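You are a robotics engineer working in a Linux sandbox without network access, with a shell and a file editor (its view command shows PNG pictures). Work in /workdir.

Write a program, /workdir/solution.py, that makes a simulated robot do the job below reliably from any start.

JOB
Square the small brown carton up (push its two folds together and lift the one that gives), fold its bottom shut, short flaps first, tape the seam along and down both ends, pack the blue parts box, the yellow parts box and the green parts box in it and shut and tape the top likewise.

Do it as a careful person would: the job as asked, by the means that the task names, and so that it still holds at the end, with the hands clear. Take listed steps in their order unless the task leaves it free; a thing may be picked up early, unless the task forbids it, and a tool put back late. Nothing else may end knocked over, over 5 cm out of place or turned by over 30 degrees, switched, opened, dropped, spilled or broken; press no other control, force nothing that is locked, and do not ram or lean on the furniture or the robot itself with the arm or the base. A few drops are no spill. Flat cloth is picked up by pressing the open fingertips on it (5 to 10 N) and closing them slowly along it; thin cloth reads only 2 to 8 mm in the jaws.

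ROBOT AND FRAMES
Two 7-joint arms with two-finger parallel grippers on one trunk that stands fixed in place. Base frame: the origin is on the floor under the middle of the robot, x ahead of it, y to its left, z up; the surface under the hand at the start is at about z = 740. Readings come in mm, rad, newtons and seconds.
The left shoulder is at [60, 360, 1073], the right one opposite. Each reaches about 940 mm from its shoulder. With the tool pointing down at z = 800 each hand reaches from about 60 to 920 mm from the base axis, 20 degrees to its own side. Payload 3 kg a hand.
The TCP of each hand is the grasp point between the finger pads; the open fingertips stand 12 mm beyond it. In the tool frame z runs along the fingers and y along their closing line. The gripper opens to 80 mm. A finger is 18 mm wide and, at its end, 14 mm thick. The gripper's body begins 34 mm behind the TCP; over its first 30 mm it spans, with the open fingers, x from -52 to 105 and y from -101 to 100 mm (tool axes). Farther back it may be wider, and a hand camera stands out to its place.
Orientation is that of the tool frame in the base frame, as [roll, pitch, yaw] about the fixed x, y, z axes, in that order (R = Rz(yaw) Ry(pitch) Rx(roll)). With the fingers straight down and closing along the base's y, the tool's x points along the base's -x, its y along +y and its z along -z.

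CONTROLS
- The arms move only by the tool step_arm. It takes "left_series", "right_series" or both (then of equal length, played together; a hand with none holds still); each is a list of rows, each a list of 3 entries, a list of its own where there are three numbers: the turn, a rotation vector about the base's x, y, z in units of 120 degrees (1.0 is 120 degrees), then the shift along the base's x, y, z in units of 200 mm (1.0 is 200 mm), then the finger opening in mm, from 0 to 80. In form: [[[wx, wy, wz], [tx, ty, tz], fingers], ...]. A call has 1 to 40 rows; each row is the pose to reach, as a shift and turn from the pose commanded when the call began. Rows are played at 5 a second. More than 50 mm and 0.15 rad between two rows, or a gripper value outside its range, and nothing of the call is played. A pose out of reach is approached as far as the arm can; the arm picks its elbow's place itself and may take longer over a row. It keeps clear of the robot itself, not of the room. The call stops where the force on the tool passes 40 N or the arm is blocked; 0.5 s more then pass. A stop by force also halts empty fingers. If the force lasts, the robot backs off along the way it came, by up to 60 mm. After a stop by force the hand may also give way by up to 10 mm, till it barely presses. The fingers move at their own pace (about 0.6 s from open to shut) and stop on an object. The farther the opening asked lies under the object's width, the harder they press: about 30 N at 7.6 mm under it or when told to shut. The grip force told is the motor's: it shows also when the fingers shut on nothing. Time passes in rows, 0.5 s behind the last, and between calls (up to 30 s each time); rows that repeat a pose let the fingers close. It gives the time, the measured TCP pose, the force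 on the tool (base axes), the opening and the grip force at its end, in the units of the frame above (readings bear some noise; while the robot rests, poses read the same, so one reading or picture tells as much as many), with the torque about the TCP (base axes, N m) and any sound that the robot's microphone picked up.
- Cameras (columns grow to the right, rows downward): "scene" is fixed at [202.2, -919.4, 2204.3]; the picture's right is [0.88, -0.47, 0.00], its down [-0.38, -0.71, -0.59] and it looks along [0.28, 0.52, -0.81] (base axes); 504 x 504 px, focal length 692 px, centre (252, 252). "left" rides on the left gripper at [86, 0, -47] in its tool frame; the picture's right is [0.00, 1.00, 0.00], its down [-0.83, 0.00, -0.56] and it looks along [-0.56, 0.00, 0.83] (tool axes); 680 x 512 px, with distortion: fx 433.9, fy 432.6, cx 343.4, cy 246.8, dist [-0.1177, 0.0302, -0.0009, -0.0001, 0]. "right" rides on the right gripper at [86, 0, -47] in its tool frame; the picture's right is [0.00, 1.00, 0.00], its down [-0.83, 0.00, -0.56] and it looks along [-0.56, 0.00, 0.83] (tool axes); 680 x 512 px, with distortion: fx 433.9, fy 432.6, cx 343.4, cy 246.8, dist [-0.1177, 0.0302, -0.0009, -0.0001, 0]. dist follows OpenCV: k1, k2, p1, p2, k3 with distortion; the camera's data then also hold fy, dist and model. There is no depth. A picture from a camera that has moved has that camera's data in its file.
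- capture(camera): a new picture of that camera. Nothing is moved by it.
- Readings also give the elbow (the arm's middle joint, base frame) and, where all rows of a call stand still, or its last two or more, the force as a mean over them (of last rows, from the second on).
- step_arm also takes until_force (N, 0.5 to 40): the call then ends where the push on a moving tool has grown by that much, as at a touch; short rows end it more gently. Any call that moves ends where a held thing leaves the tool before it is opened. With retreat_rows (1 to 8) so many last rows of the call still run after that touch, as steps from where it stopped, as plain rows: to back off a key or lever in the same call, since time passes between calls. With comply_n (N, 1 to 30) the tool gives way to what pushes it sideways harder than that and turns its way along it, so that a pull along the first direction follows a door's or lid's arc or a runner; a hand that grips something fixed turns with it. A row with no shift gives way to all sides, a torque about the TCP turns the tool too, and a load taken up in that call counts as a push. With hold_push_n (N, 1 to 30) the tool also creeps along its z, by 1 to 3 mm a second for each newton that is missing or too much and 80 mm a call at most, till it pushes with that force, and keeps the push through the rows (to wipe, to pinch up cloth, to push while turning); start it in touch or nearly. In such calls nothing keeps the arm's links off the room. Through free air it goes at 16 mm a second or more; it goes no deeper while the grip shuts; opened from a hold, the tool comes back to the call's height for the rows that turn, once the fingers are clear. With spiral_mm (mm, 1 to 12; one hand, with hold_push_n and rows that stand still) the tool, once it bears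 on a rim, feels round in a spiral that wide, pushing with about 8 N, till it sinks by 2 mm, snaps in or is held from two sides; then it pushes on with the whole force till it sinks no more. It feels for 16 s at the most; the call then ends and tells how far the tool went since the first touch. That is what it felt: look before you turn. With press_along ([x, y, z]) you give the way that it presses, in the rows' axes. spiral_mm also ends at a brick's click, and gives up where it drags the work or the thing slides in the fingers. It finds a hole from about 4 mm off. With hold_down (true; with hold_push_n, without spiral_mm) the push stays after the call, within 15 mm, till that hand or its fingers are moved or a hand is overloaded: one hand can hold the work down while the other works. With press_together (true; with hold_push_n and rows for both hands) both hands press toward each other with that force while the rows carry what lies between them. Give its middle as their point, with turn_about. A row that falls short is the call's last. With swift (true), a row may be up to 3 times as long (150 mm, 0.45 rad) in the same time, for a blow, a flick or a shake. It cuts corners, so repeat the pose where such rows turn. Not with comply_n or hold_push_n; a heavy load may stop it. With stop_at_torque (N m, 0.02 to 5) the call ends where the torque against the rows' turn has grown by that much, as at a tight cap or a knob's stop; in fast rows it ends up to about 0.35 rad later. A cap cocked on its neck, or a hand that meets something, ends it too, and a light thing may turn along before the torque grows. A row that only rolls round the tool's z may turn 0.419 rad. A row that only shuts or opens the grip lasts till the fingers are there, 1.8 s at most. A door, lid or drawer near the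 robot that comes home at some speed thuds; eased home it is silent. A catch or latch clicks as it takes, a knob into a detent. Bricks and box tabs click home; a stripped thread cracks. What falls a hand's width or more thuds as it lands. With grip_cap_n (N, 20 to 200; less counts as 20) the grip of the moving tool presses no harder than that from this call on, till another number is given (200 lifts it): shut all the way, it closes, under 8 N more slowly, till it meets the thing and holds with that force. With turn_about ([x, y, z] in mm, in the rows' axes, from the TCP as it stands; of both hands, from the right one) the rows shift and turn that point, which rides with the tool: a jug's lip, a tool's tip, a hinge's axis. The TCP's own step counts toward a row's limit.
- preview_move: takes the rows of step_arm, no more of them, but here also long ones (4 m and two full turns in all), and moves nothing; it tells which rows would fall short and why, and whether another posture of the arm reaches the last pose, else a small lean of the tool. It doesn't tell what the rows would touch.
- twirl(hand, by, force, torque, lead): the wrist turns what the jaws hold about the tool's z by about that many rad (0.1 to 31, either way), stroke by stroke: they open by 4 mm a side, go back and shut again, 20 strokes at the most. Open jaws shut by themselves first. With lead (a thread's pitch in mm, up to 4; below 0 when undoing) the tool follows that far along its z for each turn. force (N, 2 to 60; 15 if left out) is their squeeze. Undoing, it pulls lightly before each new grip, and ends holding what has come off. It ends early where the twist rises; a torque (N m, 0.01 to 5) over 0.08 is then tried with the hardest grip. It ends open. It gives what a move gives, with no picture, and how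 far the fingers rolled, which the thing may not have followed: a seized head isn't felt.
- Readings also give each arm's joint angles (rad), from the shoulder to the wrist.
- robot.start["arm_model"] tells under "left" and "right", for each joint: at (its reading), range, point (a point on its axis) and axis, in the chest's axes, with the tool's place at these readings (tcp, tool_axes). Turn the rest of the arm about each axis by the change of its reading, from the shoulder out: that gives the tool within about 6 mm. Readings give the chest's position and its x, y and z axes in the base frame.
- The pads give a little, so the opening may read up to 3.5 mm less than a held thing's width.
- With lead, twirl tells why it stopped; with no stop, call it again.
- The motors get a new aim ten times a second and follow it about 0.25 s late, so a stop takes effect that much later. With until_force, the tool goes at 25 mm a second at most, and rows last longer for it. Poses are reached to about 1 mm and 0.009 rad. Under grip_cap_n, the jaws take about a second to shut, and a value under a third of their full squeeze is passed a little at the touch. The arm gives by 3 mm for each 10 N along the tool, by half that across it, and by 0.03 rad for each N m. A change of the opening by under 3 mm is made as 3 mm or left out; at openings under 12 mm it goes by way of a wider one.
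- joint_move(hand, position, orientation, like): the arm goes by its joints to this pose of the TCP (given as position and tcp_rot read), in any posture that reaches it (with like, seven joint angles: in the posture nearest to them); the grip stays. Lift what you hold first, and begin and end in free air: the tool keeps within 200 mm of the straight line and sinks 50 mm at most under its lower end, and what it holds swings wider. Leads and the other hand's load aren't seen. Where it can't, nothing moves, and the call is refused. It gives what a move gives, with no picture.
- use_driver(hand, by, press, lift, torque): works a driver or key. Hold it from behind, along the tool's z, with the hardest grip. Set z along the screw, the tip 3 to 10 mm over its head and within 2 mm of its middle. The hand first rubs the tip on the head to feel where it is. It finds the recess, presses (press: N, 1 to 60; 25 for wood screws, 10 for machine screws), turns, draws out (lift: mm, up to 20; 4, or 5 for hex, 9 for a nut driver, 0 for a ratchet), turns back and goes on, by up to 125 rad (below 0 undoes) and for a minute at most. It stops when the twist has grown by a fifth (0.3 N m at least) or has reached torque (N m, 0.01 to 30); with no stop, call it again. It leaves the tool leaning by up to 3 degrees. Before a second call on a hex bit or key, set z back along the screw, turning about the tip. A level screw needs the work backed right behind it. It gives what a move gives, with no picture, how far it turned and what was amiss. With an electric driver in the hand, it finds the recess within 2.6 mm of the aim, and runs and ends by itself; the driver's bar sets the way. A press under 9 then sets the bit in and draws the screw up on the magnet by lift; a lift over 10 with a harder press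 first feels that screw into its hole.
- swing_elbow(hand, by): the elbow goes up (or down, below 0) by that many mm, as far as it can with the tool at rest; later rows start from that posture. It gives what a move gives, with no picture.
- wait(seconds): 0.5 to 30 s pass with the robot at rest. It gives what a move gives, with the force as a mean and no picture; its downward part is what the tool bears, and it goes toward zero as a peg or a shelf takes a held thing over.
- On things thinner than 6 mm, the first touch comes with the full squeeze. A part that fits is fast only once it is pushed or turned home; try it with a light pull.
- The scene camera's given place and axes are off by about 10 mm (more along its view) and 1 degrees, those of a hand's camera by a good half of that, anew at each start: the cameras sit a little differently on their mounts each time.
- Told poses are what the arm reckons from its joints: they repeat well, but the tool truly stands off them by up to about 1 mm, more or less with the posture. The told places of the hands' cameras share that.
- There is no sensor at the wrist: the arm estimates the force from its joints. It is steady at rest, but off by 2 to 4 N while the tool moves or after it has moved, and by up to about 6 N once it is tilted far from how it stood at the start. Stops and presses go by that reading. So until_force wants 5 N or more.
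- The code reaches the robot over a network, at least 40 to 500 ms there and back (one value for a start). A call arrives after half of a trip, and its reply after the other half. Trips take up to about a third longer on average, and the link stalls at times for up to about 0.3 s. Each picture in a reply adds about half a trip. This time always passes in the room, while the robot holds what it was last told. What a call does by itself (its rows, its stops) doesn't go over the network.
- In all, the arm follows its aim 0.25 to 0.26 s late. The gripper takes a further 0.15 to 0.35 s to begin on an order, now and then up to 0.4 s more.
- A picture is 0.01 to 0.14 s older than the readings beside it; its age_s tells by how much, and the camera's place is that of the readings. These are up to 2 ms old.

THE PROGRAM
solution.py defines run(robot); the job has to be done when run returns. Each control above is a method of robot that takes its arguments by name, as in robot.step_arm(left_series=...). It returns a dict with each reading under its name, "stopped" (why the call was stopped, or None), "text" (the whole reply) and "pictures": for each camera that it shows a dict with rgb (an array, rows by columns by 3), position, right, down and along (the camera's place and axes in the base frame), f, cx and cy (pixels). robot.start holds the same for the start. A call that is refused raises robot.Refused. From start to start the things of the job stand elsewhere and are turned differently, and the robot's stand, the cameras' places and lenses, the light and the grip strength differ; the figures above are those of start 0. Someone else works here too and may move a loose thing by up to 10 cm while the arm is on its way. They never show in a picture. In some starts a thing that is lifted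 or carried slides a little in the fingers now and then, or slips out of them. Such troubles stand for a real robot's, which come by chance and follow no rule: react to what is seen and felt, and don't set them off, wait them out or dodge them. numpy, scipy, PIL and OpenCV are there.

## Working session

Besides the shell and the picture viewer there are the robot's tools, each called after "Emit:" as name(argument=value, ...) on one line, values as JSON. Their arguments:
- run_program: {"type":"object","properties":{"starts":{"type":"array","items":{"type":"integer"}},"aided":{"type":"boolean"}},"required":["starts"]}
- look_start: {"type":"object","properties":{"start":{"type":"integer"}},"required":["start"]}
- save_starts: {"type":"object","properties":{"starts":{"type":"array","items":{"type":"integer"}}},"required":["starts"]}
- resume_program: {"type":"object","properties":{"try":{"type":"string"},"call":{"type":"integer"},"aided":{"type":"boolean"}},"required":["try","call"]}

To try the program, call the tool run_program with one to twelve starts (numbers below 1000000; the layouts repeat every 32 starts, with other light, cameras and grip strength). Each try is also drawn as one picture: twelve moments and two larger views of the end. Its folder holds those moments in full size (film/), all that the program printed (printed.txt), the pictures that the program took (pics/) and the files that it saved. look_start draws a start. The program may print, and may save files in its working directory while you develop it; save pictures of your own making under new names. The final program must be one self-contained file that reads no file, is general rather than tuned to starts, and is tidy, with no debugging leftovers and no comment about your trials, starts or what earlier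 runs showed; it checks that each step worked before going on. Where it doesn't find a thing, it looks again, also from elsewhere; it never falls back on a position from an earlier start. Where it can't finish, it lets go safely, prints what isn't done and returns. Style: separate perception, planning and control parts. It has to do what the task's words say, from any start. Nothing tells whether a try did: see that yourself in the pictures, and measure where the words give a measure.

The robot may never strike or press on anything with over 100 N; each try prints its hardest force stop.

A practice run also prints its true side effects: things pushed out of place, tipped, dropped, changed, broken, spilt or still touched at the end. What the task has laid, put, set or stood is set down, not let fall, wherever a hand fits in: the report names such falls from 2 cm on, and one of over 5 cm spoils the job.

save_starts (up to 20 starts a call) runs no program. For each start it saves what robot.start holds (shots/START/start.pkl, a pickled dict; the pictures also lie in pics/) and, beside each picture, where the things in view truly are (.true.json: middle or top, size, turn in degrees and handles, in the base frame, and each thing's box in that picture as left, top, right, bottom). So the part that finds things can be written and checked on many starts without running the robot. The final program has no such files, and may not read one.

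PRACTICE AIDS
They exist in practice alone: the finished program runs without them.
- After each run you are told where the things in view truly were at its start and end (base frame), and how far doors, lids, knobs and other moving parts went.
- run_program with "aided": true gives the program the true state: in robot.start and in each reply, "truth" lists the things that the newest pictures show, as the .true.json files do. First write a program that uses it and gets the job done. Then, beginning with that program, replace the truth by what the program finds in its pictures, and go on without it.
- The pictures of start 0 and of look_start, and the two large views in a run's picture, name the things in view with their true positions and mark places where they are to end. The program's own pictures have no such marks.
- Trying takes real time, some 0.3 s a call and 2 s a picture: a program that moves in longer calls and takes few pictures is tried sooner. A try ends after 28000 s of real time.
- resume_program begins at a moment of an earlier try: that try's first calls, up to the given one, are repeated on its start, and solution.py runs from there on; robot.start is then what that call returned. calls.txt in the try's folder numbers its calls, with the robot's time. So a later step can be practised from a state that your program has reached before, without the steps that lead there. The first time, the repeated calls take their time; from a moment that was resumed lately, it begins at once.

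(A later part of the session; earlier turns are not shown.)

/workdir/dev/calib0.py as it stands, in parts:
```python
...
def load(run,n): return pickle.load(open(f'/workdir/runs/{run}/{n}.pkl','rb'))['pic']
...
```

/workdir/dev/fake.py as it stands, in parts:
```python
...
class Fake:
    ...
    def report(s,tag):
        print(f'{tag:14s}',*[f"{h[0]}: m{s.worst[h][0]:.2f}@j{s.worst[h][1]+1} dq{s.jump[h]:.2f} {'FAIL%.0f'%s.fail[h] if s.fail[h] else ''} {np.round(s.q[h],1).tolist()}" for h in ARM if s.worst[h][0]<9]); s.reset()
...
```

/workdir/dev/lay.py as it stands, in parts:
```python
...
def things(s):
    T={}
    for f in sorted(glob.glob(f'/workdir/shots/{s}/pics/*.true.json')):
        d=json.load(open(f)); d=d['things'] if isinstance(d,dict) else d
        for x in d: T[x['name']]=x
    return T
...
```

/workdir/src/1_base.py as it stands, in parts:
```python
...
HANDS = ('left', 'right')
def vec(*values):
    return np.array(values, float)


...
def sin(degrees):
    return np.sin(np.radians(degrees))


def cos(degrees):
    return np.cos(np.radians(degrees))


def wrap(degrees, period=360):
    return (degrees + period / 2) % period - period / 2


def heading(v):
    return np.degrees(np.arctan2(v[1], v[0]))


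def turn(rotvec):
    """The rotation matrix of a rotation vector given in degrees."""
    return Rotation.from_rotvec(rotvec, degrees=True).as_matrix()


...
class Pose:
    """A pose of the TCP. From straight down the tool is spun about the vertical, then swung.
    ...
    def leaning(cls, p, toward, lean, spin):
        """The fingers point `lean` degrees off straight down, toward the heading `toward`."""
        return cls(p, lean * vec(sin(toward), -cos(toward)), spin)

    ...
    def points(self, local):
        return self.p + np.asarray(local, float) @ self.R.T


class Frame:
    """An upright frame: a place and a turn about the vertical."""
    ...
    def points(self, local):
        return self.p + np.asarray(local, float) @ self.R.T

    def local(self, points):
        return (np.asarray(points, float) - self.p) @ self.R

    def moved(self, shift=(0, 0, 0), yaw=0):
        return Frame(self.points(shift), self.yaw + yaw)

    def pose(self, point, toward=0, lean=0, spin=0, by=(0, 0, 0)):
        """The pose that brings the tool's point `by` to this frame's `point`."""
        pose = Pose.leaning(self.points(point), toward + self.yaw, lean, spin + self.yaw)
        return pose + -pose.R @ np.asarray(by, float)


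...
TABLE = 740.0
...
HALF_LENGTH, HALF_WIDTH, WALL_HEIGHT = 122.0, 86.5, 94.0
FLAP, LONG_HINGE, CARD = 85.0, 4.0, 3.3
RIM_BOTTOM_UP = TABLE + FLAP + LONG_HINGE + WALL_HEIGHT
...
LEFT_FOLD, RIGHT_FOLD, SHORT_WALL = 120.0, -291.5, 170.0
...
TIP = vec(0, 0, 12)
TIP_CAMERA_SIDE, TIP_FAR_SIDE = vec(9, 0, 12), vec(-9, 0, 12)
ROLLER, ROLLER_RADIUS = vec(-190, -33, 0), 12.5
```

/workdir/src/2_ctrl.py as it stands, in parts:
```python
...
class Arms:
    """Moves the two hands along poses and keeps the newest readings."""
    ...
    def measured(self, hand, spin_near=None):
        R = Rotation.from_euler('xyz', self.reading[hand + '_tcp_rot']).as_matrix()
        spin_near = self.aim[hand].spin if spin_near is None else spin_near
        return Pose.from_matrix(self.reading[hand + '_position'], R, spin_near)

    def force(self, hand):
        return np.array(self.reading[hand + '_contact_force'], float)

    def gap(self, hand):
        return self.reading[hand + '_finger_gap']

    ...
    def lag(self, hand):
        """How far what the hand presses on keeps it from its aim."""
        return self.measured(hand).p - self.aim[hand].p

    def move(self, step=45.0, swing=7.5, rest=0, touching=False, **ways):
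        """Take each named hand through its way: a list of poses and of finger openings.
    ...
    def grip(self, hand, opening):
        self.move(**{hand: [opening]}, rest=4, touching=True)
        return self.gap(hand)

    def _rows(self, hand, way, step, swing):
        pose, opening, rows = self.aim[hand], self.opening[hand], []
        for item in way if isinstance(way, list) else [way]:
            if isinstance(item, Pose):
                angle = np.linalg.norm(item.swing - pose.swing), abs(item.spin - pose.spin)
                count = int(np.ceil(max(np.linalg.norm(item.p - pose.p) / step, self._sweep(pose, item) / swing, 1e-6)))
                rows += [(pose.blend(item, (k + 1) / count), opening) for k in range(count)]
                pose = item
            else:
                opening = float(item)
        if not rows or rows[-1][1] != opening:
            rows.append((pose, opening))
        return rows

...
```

```bash
cd /workdir/src && python3 - <<'EOF'
s=open('2_ctrl.py').read()
s=s.replace("""                angle = np.linalg.norm(item.swing - pose.swing), abs(item.spin - pose.spin)
""","")
open('2_ctrl.py','w').write(s)
EOF
cat > 4_plan.py <<'EOF'


# ======================================================================================
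# Planning
# ======================================================================================

STATION_XY, STATION_YAW = (670.0, -210.0), 80.0
PARKED = {'left': Pose((480, 220, 1080), spin=-20), 'right': Pose((480, -480, 1080))}


def station(rim):
    return Frame((*STATION_XY, rim), STATION_YAW)


def squaring_pose(flat, angle):
    """The right hand's pose that keeps the right fold pressed in while the tube is open by `angle`."""
    inward = np.interp(angle, [2, 8, 12, 30, 41, 60, 90], [15, 15, 11, 11, 6, 5, 5])
    down = np.interp(angle, [2, 41, 90], [3.3, 4, 7])
    return flat.pose((10, -131 - SHORT_WALL * cos(angle) + inward, 18.9 + SHORT_WALL * sin(angle) - down), spin=90)


def stop_pose(flat, angle):
    """The left hand's pose that backs the left fold, giving room to the rising wall."""
    room = max(0, 39 - 49 / np.tan(np.radians(angle)))
    return flat.pose((-10, LEFT_FOLD + 6 + room, np.interp(angle, [50, 60], [13, 15])), -90, 3, -90)


def prop_pose(lying, angle, clear=0.0):
    """The left hand's pose that folds the lying tube's left bottom flap in by `angle`."""
    hinge = vec(-WALL_HEIGHT / 2, HALF_LENGTH, 61)
    face = hinge + 60 * vec(-cos(angle), -sin(angle), 0) + clear * vec(-sin(angle), cos(angle), 0)
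    return lying.pose(face + 14 * Y, 0, 86, -180, by=TIP)


def pinch_pose(centre, pitch, yaw, back=0.0):
    """The left hand's pose on the back bottom flap of a tube that is pitched from standing to lying."""
    grasp = vec(HALF_WIDTH, 50, WALL_HEIGHT / 2 + LONG_HINGE + FLAP - 16 + back)
    return Pose.leaning(centre + turn(yaw * Z) @ turn(-pitch * Y) @ grasp, yaw, pitch, yaw - 90)


def short_flap_pose(carton, end, angle, above=0.0):
    """The right hand's pose with its shut fingers on the edge of a short flap."""
    if angle <= 90:
        reach = FLAP + above - np.interp(angle, [15, 40, 60], [4, 1, 0])
        along, up = reach * sin(angle), reach * cos(angle) + CARD / 2 * sin(angle)
    else:
        along, up = (FLAP - 14) * sin(angle) + 14, (FLAP - 14) * cos(angle) + CARD / 2
    return carton.pose((-25, end * (HALF_LENGTH - along), up), 0, 10, -180, by=TIP_FAR_SIDE)


def short_hold_pose(carton, up):
    """The right hand's pose with an open finger on each short flap, leaning clear of the left long flap."""
    return carton.pose((-11, 0, up + CARD / 2), 0, 28, -180, by=TIP_FAR_SIDE)


def long_flap_pose(carton, side, angle, above=0.0):
    """The left hand's pose with its shut fingers on the edge of a long flap, at the near end."""
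    reach = FLAP + above - np.interp(angle, [15, 40, 60], [5, 2, 0])
    across = HALF_WIDTH - (reach - 4) * sin(angle)
    up = LONG_HINGE + reach * cos(angle) + CARD / 2 * sin(angle)
    return carton.pose((side * across, 95, up), -90, 70, -270, by=TIP_FAR_SIDE)


def long_hold_pose(carton, up):
    """The left hand's pose with an open finger on each long flap, at the near end."""
    return carton.pose((0, 88, up + LONG_HINGE + CARD / 2), -90, 70, -270, by=TIP_FAR_SIDE)


def side_hold_pose(carton, up):
    """The left hand's pose on the shut left flap, beside the way of the gun."""
    return carton.pose((62, 30, up + LONG_HINGE + CARD / 2), -180, 55, -180, by=TIP_CAMERA_SIDE)


TAIL = 62.0
TAPE_RADIUS = ROLLER_RADIUS + CARD / 2
TAPE_CORNER = np.pi / 2 * TAPE_RADIUS
TAPE_SEAM = TAIL + TAPE_CORNER, TAIL + TAPE_CORNER + 2 * HALF_LENGTH
TAPE_END = 2 * (TAIL + TAPE_CORNER + HALF_LENGTH)


def roller_pose(carton, run, press, clear=0.0, tilt=0.0):
    """The right hand's pose with the gun's roller `run` mm along the tape's way, pressing with `press`.

    The way leads up the far wall, along the seam and down the near wall. The pose lies
    deeper than the card by what arm and grip give under that force.
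    """
    marks = [0, TAIL, *TAPE_SEAM, TAPE_END - TAIL, TAPE_END]
    facing = np.interp(run, marks, [180, 180, 90, 90, 0, 0])
    normal = vec(0, cos(facing), sin(facing))
    centre = vec(0, HALF_LENGTH * np.interp(run, marks, [-1, -1, -1, 1, 1, 1]),
                 LONG_HINGE - np.interp(run, marks, [TAIL, 0, 0, 0, 0, TAIL]))
    handle = tilt + np.interp(run, [TAPE_SEAM[0], TAPE_SEAM[0] + 130, TAPE_SEAM[1], TAPE_END - TAIL], [88, 80, 55, 35])
    lever = vec(0, -sin(handle + 10), cos(handle + 10))
    give = press * (0.57 * normal + 1.35 * lever * (lever @ normal))
    return carton.pose(centre + (TAPE_RADIUS + clear) * normal - give, 0, 90, -90 - handle, by=ROLLER)


def clamp_poses(centre, yaw, rolled, clear, lean=90):
    """Both hands' poses on the long walls of a carton that has been rolled over by `rolled`."""
    frame = Frame(centre, yaw)
    wall = HALF_WIDTH + CARD / 2 + clear
    by = TIP if lean == 90 else TIP_CAMERA_SIDE if rolled > 90 else TIP_FAR_SIDE
    return {'left': frame.pose((wall, 0, 0), -180, lean, -180 + rolled, by=by),
            'right': frame.pose((-wall, 0, 0), 0, lean, -rolled, by=by)}
EOF
cat > 5_job.py <<'EOF'


# ======================================================================================
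# The job
# ======================================================================================

class Job:
    def __init__(self, robot):
        self.arms = Arms(robot)
        self.eyes = Eyes(robot)
        self.carton = None
        self.gun = None

    def look(self, *hands, tag=''):
        return [self.eyes.picture(hand, tag) for hand in hands]

    def survey(self):
        stops = [(Pose((500, 110, 1080), spin=0), Pose((500, -260, 1080))),
                 (Pose((560, 40, 1030), spin=25), Pose((520, -520, 1080), spin=10)),
                 (Pose((520, 280, 1070), spin=-30), Pose((600, -340, 1040), spin=-50)),
                 (Pose((640, 240, 1060), spin=-85), Pose((650, -520, 1060), spin=75)),
                 (Pose.leaning((690, 170, 1040), -30, 15, -140), Pose.leaning((720, -420, 1040), 20, 15, 135)),
                 (Pose.leaning((690, 90, 1050), 0, 34, -180), Pose.leaning((690, -300, 1050), 0, 34, 180))]
        views = []
        for left, right in stops:
            self.arms.move(left=left, right=right)
            views += self.look('left', 'right', tag='survey')
        self.carton = self.eyes.flat(views, None)
        self.gun = self.eyes.gun(views, None)

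    def draw_near(self):
        arms, flat = self.arms, self.carton
        pull = (flat.points((-WALL_HEIGHT / 2, LEFT_FOLD, 0))[0] - 590) / cos(flat.yaw)
        spot = lambda back, up: flat.pose((-back, -85, 13.3 + up), by=TIP)
        arms.move(left=PARKED['left'], right=spot(0, 150))
        self.carton = flat = self.eyes.flat(self.look('right', tag='flat'), flat)
        if pull > 15:
            arms.move(right=spot(0, 15))
            arms.move(right=spot(0, -6), step=6, rest=1, touching=True)
            arms.move(right=[spot(pull + 2, -6)], step=10, rest=1, touching=True)
            arms.move(right=spot(pull, 150))
            self.carton = self.eyes.flat(self.look('right', tag='flat'), flat.moved((-pull, 0, 0)))

    def square(self):
        arms, flat = self.arms, self.carton
        left, right = stop_pose(flat, 2) + 11 * flat.R[:, 1], squaring_pose(flat, 2) + -26 * flat.R[:, 1]
        arms.move(left=[12, left + 90 * Z], right=[30, right + 90 * Z])
        self.carton = flat = self.eyes.flat(self.look('left', 'right', tag='flat'), flat)
        left, right = stop_pose(flat, 2) + 11 * flat.R[:, 1], squaring_pose(flat, 2) + -26 * flat.R[:, 1]
        arms.move(left=[left + 30 * Z, left], right=[right + 30 * Z, right], step=20)
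        arms.move(left=stop_pose(flat, 2), right=squaring_pose(flat, 2), step=4, rest=2, touching=True)
        self.note('pressed')
        for angles in ([3, 4, 5, 6.5, 8, 10, 12, 15], np.arange(18, 91, 3), [93, 95, 92, 89.5]):
            arms.move(left=[stop_pose(flat, a) for a in angles], right=[squaring_pose(flat, a) for a in angles], touching=True)
            self.note(f'square {angles[-1]}')

    def prop(self):
        arms, lying = self.arms, self.carton
        arms.move(left=[lying.pose((-20, 200, 130), spin=-90), 0, lying.pose((-130, 200, 200), 20, 50, -130),
                        prop_pose(lying, 0, 15) + vec(-50, 0, 60), prop_pose(lying, 0, 15)])
        arms.move(left=[prop_pose(lying, a, -3) for a in range(0, 91, 6)], step=6, rest=2, touching=True)
        self.note('propped')
        arms.move(left=[prop_pose(lying, 60, 10), prop_pose(lying, 30, 25), lying.pose((-200, 80, 70), 0, 86, -180),
                        lying.pose((-230, 50, 190), 0, 88, -180)], step=20)
        corner = arms.aim['right']
        arms.move(right=[corner + 9 * Z, corner + vec(0, -15, 45)], step=5)
        arms.move(right=[80, Pose(lying.points((-60, -220, 330)), spin=lying.yaw + 55)])
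        self.carton = self.eyes.lying(self.look('left', 'right', tag='lying'), lying)

    def stand_up(self):
        arms, lying = self.arms, self.carton
        centre, yaw = lying.points((0, 0, HALF_WIDTH + CARD / 2)), lying.yaw
        arms.move(left=[40, pinch_pose(centre, 90, yaw, 75)], right=PARKED['right'])
        self.look('left', tag='lying')
        arms.move(left=pinch_pose(centre, 90, yaw), step=15)
        arms.grip('left', 0)
        self.note('pinched')
        aloft, goal = vec(560, -190, 935), station(RIM_BOTTOM_UP).p - WALL_HEIGHT / 2 * Z
        way = [pinch_pose(centre + 70 * Z, 90, yaw), pinch_pose(aloft, 90, yaw)]
        way += [pinch_pose(aloft, 90 * (1 - t), yaw + (STATION_YAW - yaw) * t) for t in np.linspace(0, 1, 22)]
        arms.move(left=way + [pinch_pose(goal + 50 * Z, 0, STATION_YAW)], step=20)
        self.note('aloft')
        arms.move(left=pinch_pose(goal + 1 * Z, 0, STATION_YAW), step=8, touching=True)
        self.note('set')
        arms.grip('left', 30)
        arms.move(left=[pinch_pose(goal, 0, STATION_YAW, 45), Pose((500, 50, 1120), spin=-20)])
        self.carton = station(RIM_BOTTOM_UP)

    def view_carton(self, tag):
        carton = self.carton
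        self.arms.move(right=[carton.pose((-40, 0, 210), 0, 45, -180), carton.pose((-60, 0, 270), 0, 55, -180)])
        self.carton = self.eyes.standing(self.look('right', tag=tag), carton)
        return self.carton

    def fold_short(self):
        arms = self.arms
        for end in (-1, 1):
            carton = self.view_carton('open')
            arms.move(right=[0, short_flap_pose(carton, end, 0, 70), short_flap_pose(carton, end, 0, 15)])
            arms.move(right=short_flap_pose(carton, end, 0), step=5, rest=1, touching=True)
            self.note('on edge')
            arms.move(right=[short_flap_pose(carton, end, a) for a in range(4, 121, 4)], rest=2, touching=True)
            self.note('bent')
            arms.move(right=arms.aim['right'] + 140 * Z, step=15)

    def fold_long(self):
        arms = self.arms
        carton = self.view_carton('shorts')
        arms.move(right=[80, short_hold_pose(carton, 110)],
                  left=[0, Pose.leaning((470, 0, 1100), 20, 45, -120), long_flap_pose(carton, 1, 0, 40) + 70 * carton.R[:, 1]])
        arms.move(right=short_hold_pose(carton, -2), step=10, rest=1, touching=True)
        self.note('shorts held')
        arms.move(left=[long_flap_pose(carton, 1, 0, 40), long_flap_pose(carton, 1, 0, 15)])
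        arms.move(left=long_flap_pose(carton, 1, 0), step=5, rest=1, touching=True)
        arms.move(left=[long_flap_pose(carton, 1, a) for a in range(3, 61, 3)], rest=1, touching=True)
        self.note('long 60')
        away = -carton.R[:, 0]
        arms.move(right=[short_hold_pose(carton, 20) + 8 * away, short_hold_pose(carton, 130) + 20 * away], step=12)
        arms.move(left=[long_flap_pose(carton, 1, a) for a in range(63, 91, 3)], rest=2, touching=True)
        self.note('long 90')
        pressed = arms.aim['left']
        arms.move(left=[pressed + 50 * Z - 15 * away, pressed + 110 * Z - 15 * away] if False else
                  [pressed + (50 * Z - 15 * away), pressed + (110 * Z - 15 * away)], step=15)
        carton = self.view_carton('long1')
        arms.move(left=[long_flap_pose(carton, -1, 0, 30), long_flap_pose(carton, -1, 0, 15)])
        arms.move(left=long_flap_pose(carton, -1, 0), step=5, rest=1, touching=True)
        arms.move(left=[long_flap_pose(carton, -1, a) for a in range(3, 91, 3)], rest=2, touching=True)
        self.note('long 90')
        pressed = arms.aim['left']
        arms.move(left=[pressed + (40 * Z + 15 * away), pressed + (80 * Z + 15 * away), 80, long_hold_pose(carton, 90)], step=15)
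        self.carton = carton = self.eyes.standing(self.look('left', 'right', tag='long2'), carton)
        arms.move(left=long_hold_pose(carton, 75))
        arms.move(left=long_hold_pose(carton, -9), step=6, rest=2, touching=True)
        self.note('longs held')
        self.carton = self.eyes.standing(self.look('right', tag='shut'), carton)

    def take_gun(self):
        arms, gun = self.arms, self.gun
        arms.move(right=[Pose((600, -430, 1080), spin=-20), 60, gun.pose((0, 0, 170))])
        self.gun = gun = self.eyes.gun(self.look('right', tag='gun'), gun)
        arms.move(right=[gun.pose((0, 0, 60)), gun.pose((0, 0, 0))], step=25)
        arms.grip('right', 0)
        self.look('right', tag='gripped')
        arms.move(right=[gun.pose((0, 0, 80)), Pose((580, -500, 1000))], step=25)
        self.note('gun')

    def tape(self):
        arms, carton = self.arms, self.carton
        start = roller_pose(carton, 0, 0, 20)
        arms.move(right=[Pose.leaning((680, -420, 1120), 80, 60, -55), start + 130 * Z, start], step=25, swing=5, rest=1)
        self.look('left', 'right', 'scene', tag='tape')
        def roll(first, last, step=6):
            arms.sounds = ''
            arms.move(right=[roller_pose(carton, run, 8) for run in np.linspace(first, last, int((last - first) / step) + 2)], step=5, rest=1, touching=True)
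            self.note(f'roll {last:.0f} {arms.sounds}', carton)
        marks = [0, 0, 15, 30, 45, TAIL, TAPE_SEAM[0], *(TAPE_SEAM[0] + vec(10, 20, 30, 40, 80, 130))]
        for a, b in zip(marks, marks[1:]):
            roll(a, b, 3 if a < 90 else 6)
        self.look('left', 'scene', tag='tape')
        arms.move(left=long_hold_pose(carton, 30) + 30 * carton.R[:, 1], step=10)
        arms.move(left=[Pose.leaning(carton.points((170, 130, 110)), 0, 25, -150), side_hold_pose(carton, 70), side_hold_pose(carton, 15)])
        arms.move(left=side_hold_pose(carton, -8), step=5, rest=1, touching=True)
        marks = [TAPE_SEAM[0] + 130, TAPE_SEAM[0] + 200, TAPE_SEAM[1], *(TAPE_END - TAIL + vec(0, 15, 30, 45, TAIL))]
        for a, b in zip(marks, marks[1:]):
            roll(a, b, 3 if a > 320 else 6)
        self.look('scene', tag='tape')
        for tilt in (10, 20, 25, 30):
            arms.sounds = ''
            arms.move(right=roller_pose(carton, TAPE_END, 6, tilt=tilt), swing=2, rest=1, touching=True)
            self.note(f'tilt {tilt} {arms.sounds}', carton)
        for clear in (10, 30, 50, 70, 90, 110, 130):
            arms.sounds = ''
            arms.move(right=roller_pose(carton, TAPE_END, 0, clear, tilt=25), step=8, rest=1, touching=True)
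            self.note(f'clear {clear} {arms.sounds}', carton)
            if arms.sounds: break
        self.look('scene', tag='tape')

    def note(self, *a):
        pass
EOF
python3 - <<'EOF'
s=open('/workdir/src/5_job.py').read()
s=s.replace("""[pressed + 50 * Z - 15 * away, pressed + 110 * Z - 15 * away] if False else
                  ""","")
open('/workdir/src/5_job.py','w').write(s)
EOF
cat > ../dev/truth_eyes.py <<'EOF'

import pickle, os, time
np.set_printoptions(precision=1, suppress=True, linewidth=170)
def things_of(views):
    T = {}
    for v in views:
        for x in (v['truth'] if isinstance(v, dict) else v.truth) or []: T[x['name'].replace('small brown carton', 'C').strip()] = x
    return T
def true_front(T):
    if 'C' in T and T['C']['tilt'] < 20: return Frame((*T['C']['centre'][:2], TABLE), T['C']['yaw'] + 90)
    if 'C inside' in T:
        yaw = T['C inside']['yaw'] + 90
        return Frame(vec(*T['C inside']['top'][:2], TABLE) + 45 * vec(cos(yaw), sin(yaw), 0), yaw)
def true_standing(T, guess):
    got = []; ax = []
    for n, x in T.items():
        if 'flap' in n and n.startswith('C '):
            long = 'front' in n or 'back' in n
            got.append((long, guess.local(x['pivot'])))
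            if long: ax.append(wrap(heading(x['axis']) - guess.yaw - 90, 180))
    if not got: return None
    yaw = np.mean(ax) if ax else 0.0
    R = turn(yaw * Z)
    c = [p - R @ (np.sign(p[0]) * HALF_WIDTH * X if long else np.sign(p[1]) * HALF_LENGTH * Y) for long, p in got]
    by = {}
    for (long, p), cc in zip(got, c): by[long, np.sign(p[0 if long else 1])] = R.T @ cc
    both = lambda k: [by[k, s] for s in (1, -1) if (k, s) in by]
    L, S = both(True), both(False)
    m = np.mean(L, 0) if len(L) == 2 else np.mean(S, 0) if len(S) == 2 else vec((L or S)[0][0], (S or L)[0][1], 0)
    return guess.moved(R @ vec(m[0], m[1], 0), yaw)
def true_gun(T):
    if 'red tape gun' in T:
        g = T['red tape gun']; return Frame(g['handles'][0], g['yaw']).moved((45, 0, 0))
def flaps_text(T):
    ab = lambda n: ''.join(w[0] for w in n.split()[1:])
    return ' '.join(f"{ab(n)}={x['now']:.0f}" for n, x in sorted(T.items()) if 'now' in x and abs(x['now']) > 0.5 and n != 'C back wall')
def fr(f): return 'None' if f is None else f'{f.p} {f.yaw:.1f}'
class Eyes:
    def __init__(s, robot): s.robot = robot
    def picture(s, cam, tag=''):
        r = s.robot.capture(camera=cam); d = dict(pic=r['pictures'][cam], truth=r.get('truth'), cam=cam, tag=tag)
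        pickle.dump(d, open(f'v{s.robot.n:03d}_{tag}_{cam[0]}.pkl', 'wb')); cv2.imwrite(f'v{s.robot.n:03d}_{tag}_{cam[0]}.png', d['pic']['rgb'][..., ::-1])
        return d
    def out(s, kind, f, guess, T): print(f'   SEE {kind} {fr(f)} {flaps_text(T)}'); return f or guess
    def flat(s, views, guess): T = things_of(views); return s.out('flat', true_front(T), guess, T)
    def lying(s, views, guess): T = things_of(views); return s.out('lying', true_front(T), guess, T)
    def standing(s, views, guess): T = things_of(views); return s.out('standing', true_standing(T, guess), guess, T)
    def gun(s, views, guess): T = things_of(views); return s.out('gun', true_gun(T), guess, {})
EOF
cat > ../dev/harness.py <<'EOF'

class Counted:
    def __init__(s, robot, n): s.robot = robot; s.n = n
    def __getattr__(s, k):
        v = getattr(s.robot, k)
        if k in ('start', 'Refused') or not callable(v): return v
        def f(**kw):
            s.n += 1
            return v(**kw)
        return f
def note(job, tag, frame=None):
    a = job.arms; out = []
    for h in HANDS:
        R = np.eye(3) if frame is None else frame.R
        out.append(f"| {h[0]} lag{a.lag(h) @ R} F{a.force(h) @ R} g{a.gap(h):.1f}")
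    if frame is not None: out.append(f"roller{frame.local(a.measured('right').points(ROLLER))}")
    print(f'[{a.robot.n}]', tag, *out)
Job.note = note
def enc(v):
    if isinstance(v, Pose): return ('Pose', v.p, v.swing, v.spin)
    if isinstance(v, Frame): return ('Frame', v.p, v.yaw)
    if isinstance(v, dict): return {k: enc(x) for k, x in v.items()}
    return v
def dec(v):
    if isinstance(v, tuple) and v and isinstance(v[0], str) and v[0] in ('Pose', 'Frame'): return globals()[v[0]](*v[1:])
    if isinstance(v, dict): return {k: dec(x) for k, x in v.items()}
    return v
def run(robot):
    hist = {}; first = 0; n = 0
    if RESUME:
        import glob
        hist = pickle.load(open(glob.glob(f'/workdir/runs/{RESUME[0]:03d}_*/state.pkl')[0], 'rb')); n = RESUME[1]
        first = max(i for i, v in hist.items() if v['n'] == n); hist = {i: v for i, v in hist.items() if i <= first}
    robot = Counted(robot, n); job = Job(robot)
    if RESUME:
        st = dec(hist[first]); job.arms.aim, job.arms.opening = st['aim'], st['opening']; job.__dict__.update(st['job']); job.eyes.__dict__.update(st['eyes'])
    for i, name in enumerate(STAGES + ['end']):
        if i < first: continue
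        hist[i] = enc(dict(n=robot.n, aim=job.arms.aim, opening=dict(job.arms.opening), job={k: v for k, v in job.__dict__.items() if k not in ('arms', 'eyes')}, eyes={k: v for k, v in job.eyes.__dict__.items() if k != 'robot'}))
        pickle.dump(hist, open('state.pkl', 'wb'))
        print(f"== {name} @{robot.n} t={job.arms.reading['t']:.0f}")
        if name == 'end': break
        try: eval('job.' + name + ('' if '(' in name else '()'))
        except Trouble as e:
            print('TROUBLE', e); job.note('at'); print({h: job.arms.measured(h).p for h in HANDS}); job.look('scene', tag='trouble'); break
        if hasattr(robot.robot, 'report'): robot.robot.report(name)
EOF
cat > ../dev/mk2.sh <<'EOF'
#!/bin/bash
# usage: mk2.sh "stage stage ..." [run call]
cd /workdir
{ cat src/1_base.py src/2_ctrl.py ${EYES:-dev/truth_eyes.py} src/4_plan.py src/5_job.py $EXTRA; echo "STAGES = '''$1'''.split()"; if [ -n "$2" ]; then echo "RESUME = ($2, $3)"; else echo "RESUME = None"; fi; cat dev/harness.py; } > solution.py
python3 -m py_compile solution.py
EOF
chmod +x ../dev/mk2.sh
cat > ../dev/dry.py <<'EOF'
import sys,os; sys.path.insert(0,'/workdir/dev'); os.makedirs('/tmp/dry',exist_ok=True); os.chdir('/tmp/dry')
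exec(open('/workdir/solution.py').read())
from fake import Fake
from lay import things
RESUME=None; Job.note=lambda *a:None
for start in map(int,sys.argv[1:]):
    c=things(start)['small brown carton']; flat=Frame((*c['centre'][:2],740),c['yaw']+90)
    class Eyes:
        def __init__(s,r): pass
        picture=lambda *a:None
        flat=lambda s,v,g:g or flat
        lying=standing=lambda s,v,g:g
        gun=lambda s,v,g:g or Frame((707,flat.p[1]-440,769),8)
    import builtins; pr=builtins.print; builtins.print=lambda *a,**k:None if str(a[0]).startswith('==') else pr(*a,**k)
    pr('start',start); r=Fake(start); run(r); builtins.print=pr; print('t',r.rows/5,'calls',r.calls)
EOF
cd ..; dev/mk2.sh "survey draw_near square prop stand_up fold_short fold_long take_gun tape"; python3 dev/dry.py 10 19 9 21
```

```text
start 10
survey         l: m0.70@j4 dq0.18  [0.3, 0.2, 0.1, 2.0, -0.6, 0.4, -2.2] r: m0.66@j4 dq0.15  [-0.1, 0.1, 0.2, 2.2, -0.3, 0.2, -2.8]
draw_near      l: m0.64@j4 dq0.11  [0.2, -0.3, 0.1, 2.4, 0.1, 1.1, -0.1] r: m0.81@j4 dq0.13  [0.5, 0.4, -0.2, 2.0, 0.1, 0.8, 0.2]
square         l: m0.66@j4 dq0.10  [0.3, 0.8, 0.2, 1.8, -0.2, 0.5, -1.0] r: m0.94@j4 dq0.15  [0.2, 0.3, 0.0, 2.0, -0.0, 0.8, -1.3]
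prop           l: m0.50@j4 dq0.20  [1.0, 0.3, 0.2, 2.4, -1.9, 1.5, -0.4] r: m0.87@j4 dq0.10  [0.1, -0.1, -0.1, 2.2, -0.0, 1.1, -0.9]
stand_up       l: m0.62@j4 dq0.23  [0.1, -0.1, 0.5, 2.0, 0.0, 1.2, 0.2] r: m0.63@j4 dq0.09  [-0.1, -0.3, -0.2, 2.4, -0.1, 1.1, -0.2]
fold_short     r: m0.19@j7 dq0.14  [0.1, 0.1, 0.1, 2.1, 0.2, 0.9, 1.8]
fold_long      l: m0.71@j5 dq0.12  [0.4, 0.7, 0.6, 1.8, -2.2, 1.0, -0.9] r: m0.35@j7 dq0.15  [-0.2, 0.1, 0.1, 1.9, 1.0, 1.3, 1.3]
take_gun       r: m0.84@j4 dq0.13  [-0.3, 0.1, 0.0, 2.2, -0.0, 0.9, -0.3]
tape           l: m0.54@j2 dq0.20  [-0.2, 1.2, 1.1, 1.5, -0.1, 0.6, -1.4] r: m0.00@j4 dq0.78 FAIL7 [1.0, -0.8, -0.9, 3.0, 1.6, 0.9, 0.0]
t 252.7 calls 93
start 19
survey         l: m0.70@j4 dq0.17  [0.5, 0.2, -0.1, 2.0, -0.5, 0.4, -2.3] r: m0.62@j4 dq0.15  [-0.1, 0.1, 0.2, 2.2, -0.3, 0.2, -2.8]
draw_near      l: m0.64@j4 dq0.11  [0.4, -0.3, -0.1, 2.4, -0.0, 1.1, -0.0] r: m0.81@j4 dq0.11  [0.2, 0.3, -0.3, 2.1, 0.1, 0.7, -0.1]
square         l: m0.54@j2 dq0.23  [0.6, 1.1, 0.1, 1.2, -0.1, 0.8, -0.8] r: m0.93@j4 dq0.15  [-0.1, 0.3, -0.0, 2.1, 0.0, 0.8, -1.7]
prop           l: m0.59@j2 dq0.13  [1.5, 0.7, -0.2, 1.7, -1.7, 1.3, -0.6] r: m0.94@j4 dq0.09  [-0.2, -0.0, -0.1, 2.1, -0.0, 1.1, -1.3]
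stand_up       l: m0.64@j4 dq0.23  [0.8, -0.1, -0.2, 2.0, -0.0, 1.2, 0.3] r: m0.63@j4 dq0.13  [-0.2, -0.3, -0.1, 2.4, -0.0, 1.1, -0.3]
fold_short     r: m0.21@j7 dq0.14  [-0.1, 0.1, 0.3, 2.1, 0.2, 0.9, 1.9]
fold_long      l: m0.77@j4 dq0.12  [0.9, 0.6, -0.0, 1.7, -1.9, 0.7, -0.8] r: m0.34@j7 dq0.15  [-0.3, 0.1, 0.2, 1.9, 1.0, 1.3, 1.3]
take_gun       r: m0.68@j2 dq0.19  [-0.4, 0.1, 0.1, 2.2, -0.0, 0.9, -0.3]
tape           l: m0.89@j2 dq0.22  [0.2, 0.8, 0.5, 1.5, 0.8, 0.7, -1.8] r: m0.00@j4 dq0.88 FAIL6 [0.9, -0.8, -0.9, 3.0, 1.6, 0.9, 0.0]
t 253.9 calls 93
start 9
survey         l: m0.70@j4 dq0.17  [0.5, 0.2, -0.1, 2.0, -0.5, 0.4, -2.3] r: m0.45@j4 dq0.15  [-0.1, 0.1, 0.2, 2.2, -0.3, 0.2, -2.8]
draw_near      l: m0.64@j4 dq0.11  [0.4, -0.3, -0.1, 2.4, -0.0, 1.1, -0.0] r: m0.80@j4 dq0.11  [0.1, 0.4, -0.2, 2.0, 0.1, 0.8, -0.3]
square         l: m0.43@j4 dq0.26  [0.6, 1.1, 0.1, 1.2, -0.1, 0.8, -0.6] r: m0.78@j2 dq0.15  [-0.2, 0.4, 0.1, 1.9, -0.1, 0.8, -1.8]
prop           l: m0.40@j2 dq0.11  [1.5, 1.0, -0.2, 1.3, -1.4, 1.4, -0.9] r: m1.18@j4 dq0.09  [-0.3, 0.2, -0.0, 1.8, 0.0, 1.1, -1.5]
stand_up       l: m0.62@j2 dq0.23  [0.8, -0.1, -0.2, 2.0, -0.0, 1.2, 0.3] r: m0.63@j4 dq0.13  [-0.3, -0.3, 0.0, 2.4, 0.0, 1.1, -0.3]
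fold_short     r: m0.21@j7 dq0.15  [-0.2, 0.1, 0.4, 2.1, 0.2, 0.9, 1.9]
fold_long      l: m0.77@j4 dq0.12  [0.9, 0.6, -0.0, 1.7, -1.9, 0.7, -0.8] r: m0.34@j7 dq0.15  [-0.4, 0.1, 0.3, 1.9, 1.0, 1.3, 1.3]
take_gun       r: m0.65@j2 dq0.18  [-0.5, 0.1, 0.2, 2.2, -0.0, 0.9, -0.2]
tape           l: m0.89@j2 dq0.22  [0.2, 0.8, 0.5, 1.5, 0.8, 0.7, -1.8] r: m0.00@j4 dq0.94 FAIL6 [0.9, -0.7, -0.9, 3.0, 1.6, 0.9, 0.0]
t 253.4 calls 94
start 21
survey         l: m0.70@j4 dq0.18  [0.3, 0.2, 0.1, 2.0, -0.6, 0.4, -2.2] r: m0.66@j4 dq0.15  [-0.1, 0.1, 0.2, 2.2, -0.3, 0.2, -2.8]
draw_near      l: m0.64@j4 dq0.11  [0.2, -0.3, 0.2, 2.4, 0.1, 1.1, -0.1] r: m0.79@j4 dq0.12  [0.5, 0.2, -0.3, 2.2, 0.1, 0.7, 0.5]
square         l: m0.66@j4 dq0.10  [0.3, 0.8, 0.2, 1.7, -0.2, 0.6, -1.2] r: m0.57@j4 dq0.16  [0.3, 0.2, -0.1, 2.3, 0.0, 0.7, -1.1]
prop           l: m0.24@j5 dq0.28  [1.0, 0.2, 0.1, 2.6, -2.2, 1.4, -0.3] r: m0.59@j4 dq0.12  [0.3, -0.4, -0.2, 2.4, -0.1, 1.0, -0.6]
stand_up       l: m0.41@j5 dq0.23  [0.2, -0.1, 0.4, 2.0, 0.0, 1.2, 0.2] r: m0.59@j4 dq0.06  [0.0, -0.4, -0.3, 2.4, -0.1, 1.1, -0.2]
fold_short     r: m0.17@j7 dq0.14  [0.2, 0.1, -0.0, 2.1, 0.2, 0.9, 1.8]
fold_long      l: m0.76@j5 dq0.12  [0.5, 0.7, 0.5, 1.7, -2.1, 0.9, -0.9] r: m0.36@j7 dq0.14  [-0.0, 0.1, -0.1, 1.9, 1.0, 1.3, 1.3]
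take_gun       r: m0.84@j4 dq0.14  [-0.1, 0.1, -0.2, 2.2, 0.0, 0.9, -0.3]
tape           l: m0.64@j2 dq0.21  [-0.2, 1.1, 1.0, 1.5, 0.2, 0.6, -1.5] r: m0.00@j4 dq0.59 FAIL6 [0.9, -0.7, -0.9, 3.0, 1.6, 0.9, 0.0]
t 253.7 calls 93
```

```bash
cd /workdir; ls; ls src dev runs | head -120; wc -l src/* dev/*
```

```text
__pycache__
dev
pics
runs
shots
solution.py
src
start0
dev:
base.py
calib0.py
crop.py
dry.py
e1.py
e2.py
e3.py
e4.py
e5.py
e6.py
e7.py
fake.py
flaps.py
harness.py
kin.py
lay.py
mk.sh
mk2.sh
mont.py
trk.py
truth_eyes.py

runs:
002_start1
004_start0
005_start10
006_start10
007_start10
008_start10
009_start10
010_start10
011_start10
012_start10
013_start10
014_start10
015_start10
016_start10
017_start10
018_start10
019_start10
020_start10
021_start10
022_start10
023_start10
024_start10
025_start10
026_start10
027_start10
028_start10
029_start10
030_start10
031_start10
032_start10
033_start10
034_start10
035_start10
036_start10
037_start10

src:
1_base.py
2_ctrl.py
4_plan.py
5_job.py
  132 src/1_base.py
   98 src/2_ctrl.py
  104 src/4_plan.py
  178 src/5_job.py
  130 dev/base.py
   54 dev/calib0.py
    3 dev/crop.py
   15 dev/dry.py
   23 dev/e1.py
   19 dev/e2.py
   23 dev/e3.py
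   18 dev/e4.py
   24 dev/e5.py
   16 dev/e6.py
   29 dev/e7.py
   45 dev/fake.py
   33 dev/flaps.py
   46 dev/harness.py
   48 dev/kin.py
   26 dev/lay.py
    3 dev/mk.sh
    5 dev/mk2.sh
   13 dev/mont.py
   20 dev/trk.py
   48 dev/truth_eyes.py
 1153 total
```

```bash
cd /workdir; cat src/1_base.py src/2_ctrl.py
```

```text
"""Square up a flat carton, close and tape its bottom, pack three boxes, close and tape its top.

Lengths are in mm, angles in degrees and forces in N, in the robot's base frame unless noted.
The parts of this file: geometry, known shapes, control, perception, planning, the job.
"""
import itertools

import cv2
import numpy as np
from scipy.optimize import least_squares
from scipy.spatial.transform import Rotation

# ======================================================================================
# Geometry
# ======================================================================================

X, Y, Z = np.eye(3)
HANDS = ('left', 'right')


def vec(*values):
    return np.array(values, float)


def unit(v):
    return v / np.linalg.norm(v, axis=-1, keepdims=True)


def sin(degrees):
    return np.sin(np.radians(degrees))


def cos(degrees):
    return np.cos(np.radians(degrees))


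def wrap(degrees, period=360):
    return (degrees + period / 2) % period - period / 2


def heading(v):
    return np.degrees(np.arctan2(v[1], v[0]))


def turn(rotvec):
    """The rotation matrix of a rotation vector given in degrees."""
    return Rotation.from_rotvec(rotvec, degrees=True).as_matrix()


def rotvec_of(matrix):
    return Rotation.from_matrix(matrix).as_rotvec(degrees=True)


TOOL_DOWN = np.diag([-1.0, 1.0, -1.0])


class Pose:
    """A pose of the TCP. From straight down the tool is spun about the vertical, then swung.

    The spin is not wrapped, so that it also says which way round the wrist has to go.
    """

    def __init__(self, p, swing=(0, 0), spin=0):
        self.p, self.swing, self.spin = np.array(p, float), np.array(swing, float), float(spin)
        self.R = turn([*self.swing, 0]) @ turn(self.spin * Z) @ TOOL_DOWN

    @classmethod
    def leaning(cls, p, toward, lean, spin):
        """The fingers point `lean` degrees off straight down, toward the heading `toward`."""
        return cls(p, lean * vec(sin(toward), -cos(toward)), spin)

    @classmethod
    def from_matrix(cls, p, R, spin_near):
        z = R[:, 2]
        bare = cls.leaning(p, heading(z), np.degrees(np.arccos(np.clip(-z[2], -1, 1))), 0)
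        spin = heading((TOOL_DOWN @ bare.R.T @ R @ TOOL_DOWN)[:, 0])
        return cls(p, bare.swing, spin_near + wrap(spin - spin_near))

    def __add__(self, shift):
        return Pose(self.p + shift, self.swing, self.spin)

    def blend(self, other, share):
        return Pose(self.p + share * (other.p - self.p), self.swing + share * (other.swing - self.swing),
                    self.spin + share * (other.spin - self.spin))

    def points(self, local):
        return self.p + np.asarray(local, float) @ self.R.T


class Frame:
    """An upright frame: a place and a turn about the vertical."""

    def __init__(self, p, yaw):
        self.p, self.yaw = np.array(p, float), float(yaw)
        self.R = turn(self.yaw * Z)

    def points(self, local):
        return self.p + np.asarray(local, float) @ self.R.T

    def local(self, points):
        return (np.asarray(points, float) - self.p) @ self.R

    def moved(self, shift=(0, 0, 0), yaw=0):
        return Frame(self.points(shift), self.yaw + yaw)

    def pose(self, point, toward=0, lean=0, spin=0, by=(0, 0, 0)):
        """The pose that brings the tool's point `by` to this frame's `point`."""
        pose = Pose.leaning(self.points(point), toward + self.yaw, lean, spin + self.yaw)
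        return pose + -pose.R @ np.asarray(by, float)


# ======================================================================================
# Known shapes
# ======================================================================================

TABLE = 740.0

# The carton. Squared, its frame has x across the seam, y along it and z up, with the origin
# between the hinges of the two upper short flaps.
HALF_LENGTH, HALF_WIDTH, WALL_HEIGHT = 122.0, 86.5, 94.0
FLAP, LONG_HINGE, CARD = 85.0, 4.0, 3.3
RIM_BOTTOM_UP = TABLE + FLAP + LONG_HINGE + WALL_HEIGHT
RIM_UPRIGHT = TABLE + LONG_HINGE + CARD / 2 + WALL_HEIGHT
# Flat or lying, its frame is on the table under the lower wall, with x along the tube.
LEFT_FOLD, RIGHT_FOLD, SHORT_WALL = 120.0, -291.5, 170.0

BOX = vec(110, 52, 40)

# Points of the hand and of the held tape gun, in the tool frame.
TIP = vec(0, 0, 12)
TIP_CAMERA_SIDE, TIP_FAR_SIDE = vec(9, 0, 12), vec(-9, 0, 12)
ROLLER, ROLLER_RADIUS = vec(-190, -33, 0), 12.5


# ======================================================================================
# Control
# ======================================================================================

class Trouble(Exception):
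    """A step did not go as it should."""


class Arms:
    """Moves the two hands along poses and keeps the newest readings."""

    def __init__(self, robot):
        self.robot = robot
        self.reading = robot.start
        self.aim = {hand: self.measured(hand, 0) for hand in HANDS}
        self.opening = {hand: 80.0 for hand in HANDS}
        self.sounds = ''

    def measured(self, hand, spin_near=None):
        R = Rotation.from_euler('xyz', self.reading[hand + '_tcp_rot']).as_matrix()
        spin_near = self.aim[hand].spin if spin_near is None else spin_near
        return Pose.from_matrix(self.reading[hand + '_position'], R, spin_near)

    def force(self, hand):
        return np.array(self.reading[hand + '_contact_force'], float)

    def gap(self, hand):
        return self.reading[hand + '_finger_gap']

    def joints(self, hand):
        return np.array(self.reading[hand + '_joint angles'], float)

    def lag(self, hand):
        """How far what the hand presses on keeps it from its aim."""
        return self.measured(hand).p - self.aim[hand].p

    def move(self, step=45.0, swing=7.5, rest=0, touching=False, **ways):
        """Take each named hand through its way: a list of poses and of finger openings.

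        An opening holds from the pose before it on. `step` and `swing` limit a row, `rest`
        adds rows at the end. Unless `touching`, the hands are taken to end in free air.
        """
        options = {key: ways.pop(key) for key in list(ways) if key not in HANDS}
        rows = {hand: self._rows(hand, way, step, swing) for hand, way in ways.items()}
        count = max(map(len, rows.values())) + rest
        rows = {hand: own + own[-1:] * (count - len(own)) for hand, own in rows.items()}
        for first in range(0, count, 40):
            if self._play({hand: own[first:first + 40] for hand, own in rows.items()}, options):
                return True
        if not touching:
            self.aim.update({hand: self.measured(hand) for hand in rows})
        return False

    def grip(self, hand, opening):
        self.move(**{hand: [opening]}, rest=4, touching=True)
        return self.gap(hand)

    def _rows(self, hand, way, step, swing):
        pose, opening, rows = self.aim[hand], self.opening[hand], []
        for item in way if isinstance(way, list) else [way]:
            if isinstance(item, Pose):
                count = int(np.ceil(max(np.linalg.norm(item.p - pose.p) / step, self._sweep(pose, item) / swing, 1e-6)))
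                rows += [(pose.blend(item, (k + 1) / count), opening) for k in range(count)]
                pose = item
            else:
                opening = float(item)
        if not rows or rows[-1][1] != opening:
            rows.append((pose, opening))
        return rows

    @staticmethod
    def _sweep(start, end):
        """The fastest rate of turning on the way from one pose to another, per whole way."""
        turns = [start.blend(end, share).R for share in np.linspace(0, 1, 7)]
        return 6 * max(np.linalg.norm(rotvec_of(b @ a.T)) for a, b in zip(turns, turns[1:]))

    def _play(self, rows, options):
        """Play one call. True if it ended at a touch that was asked for."""
        series = {hand + '_series': [[(rotvec_of(pose.R @ self.aim[hand].R.T) / 120).tolist(),
                                      ((pose.p - self.aim[hand].p) / 200).tolist(), opening]
                                     for pose, opening in own] for hand, own in rows.items()}
        self.reading = self.robot.step_arm(**series, **options)
        self.sounds += str(self.reading.get('heard') or '')
        short = [key for key in self.reading if 'out of reach' in key]
        halted = self.reading['stopped'] or (short and f'{short[0]}: {self.reading[short[0]]}')
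        for hand, own in rows.items():
            pose, self.opening[hand] = own[-1]
            if halted:
                here = self.measured(hand)
                nearest = min([self.aim[hand]] + [row[0] for row in own], key=lambda row: np.linalg.norm(
                    row.p - here.p) + 3 * np.linalg.norm(rotvec_of(row.R @ here.R.T)))
                pose = self.measured(hand, nearest.spin)
            self.aim[hand] = pose
        if halted and (short or 'until_force' not in options):
            raise Trouble(f'a move was halted ({str(halted)[:160]})')
        return bool(halted)
```

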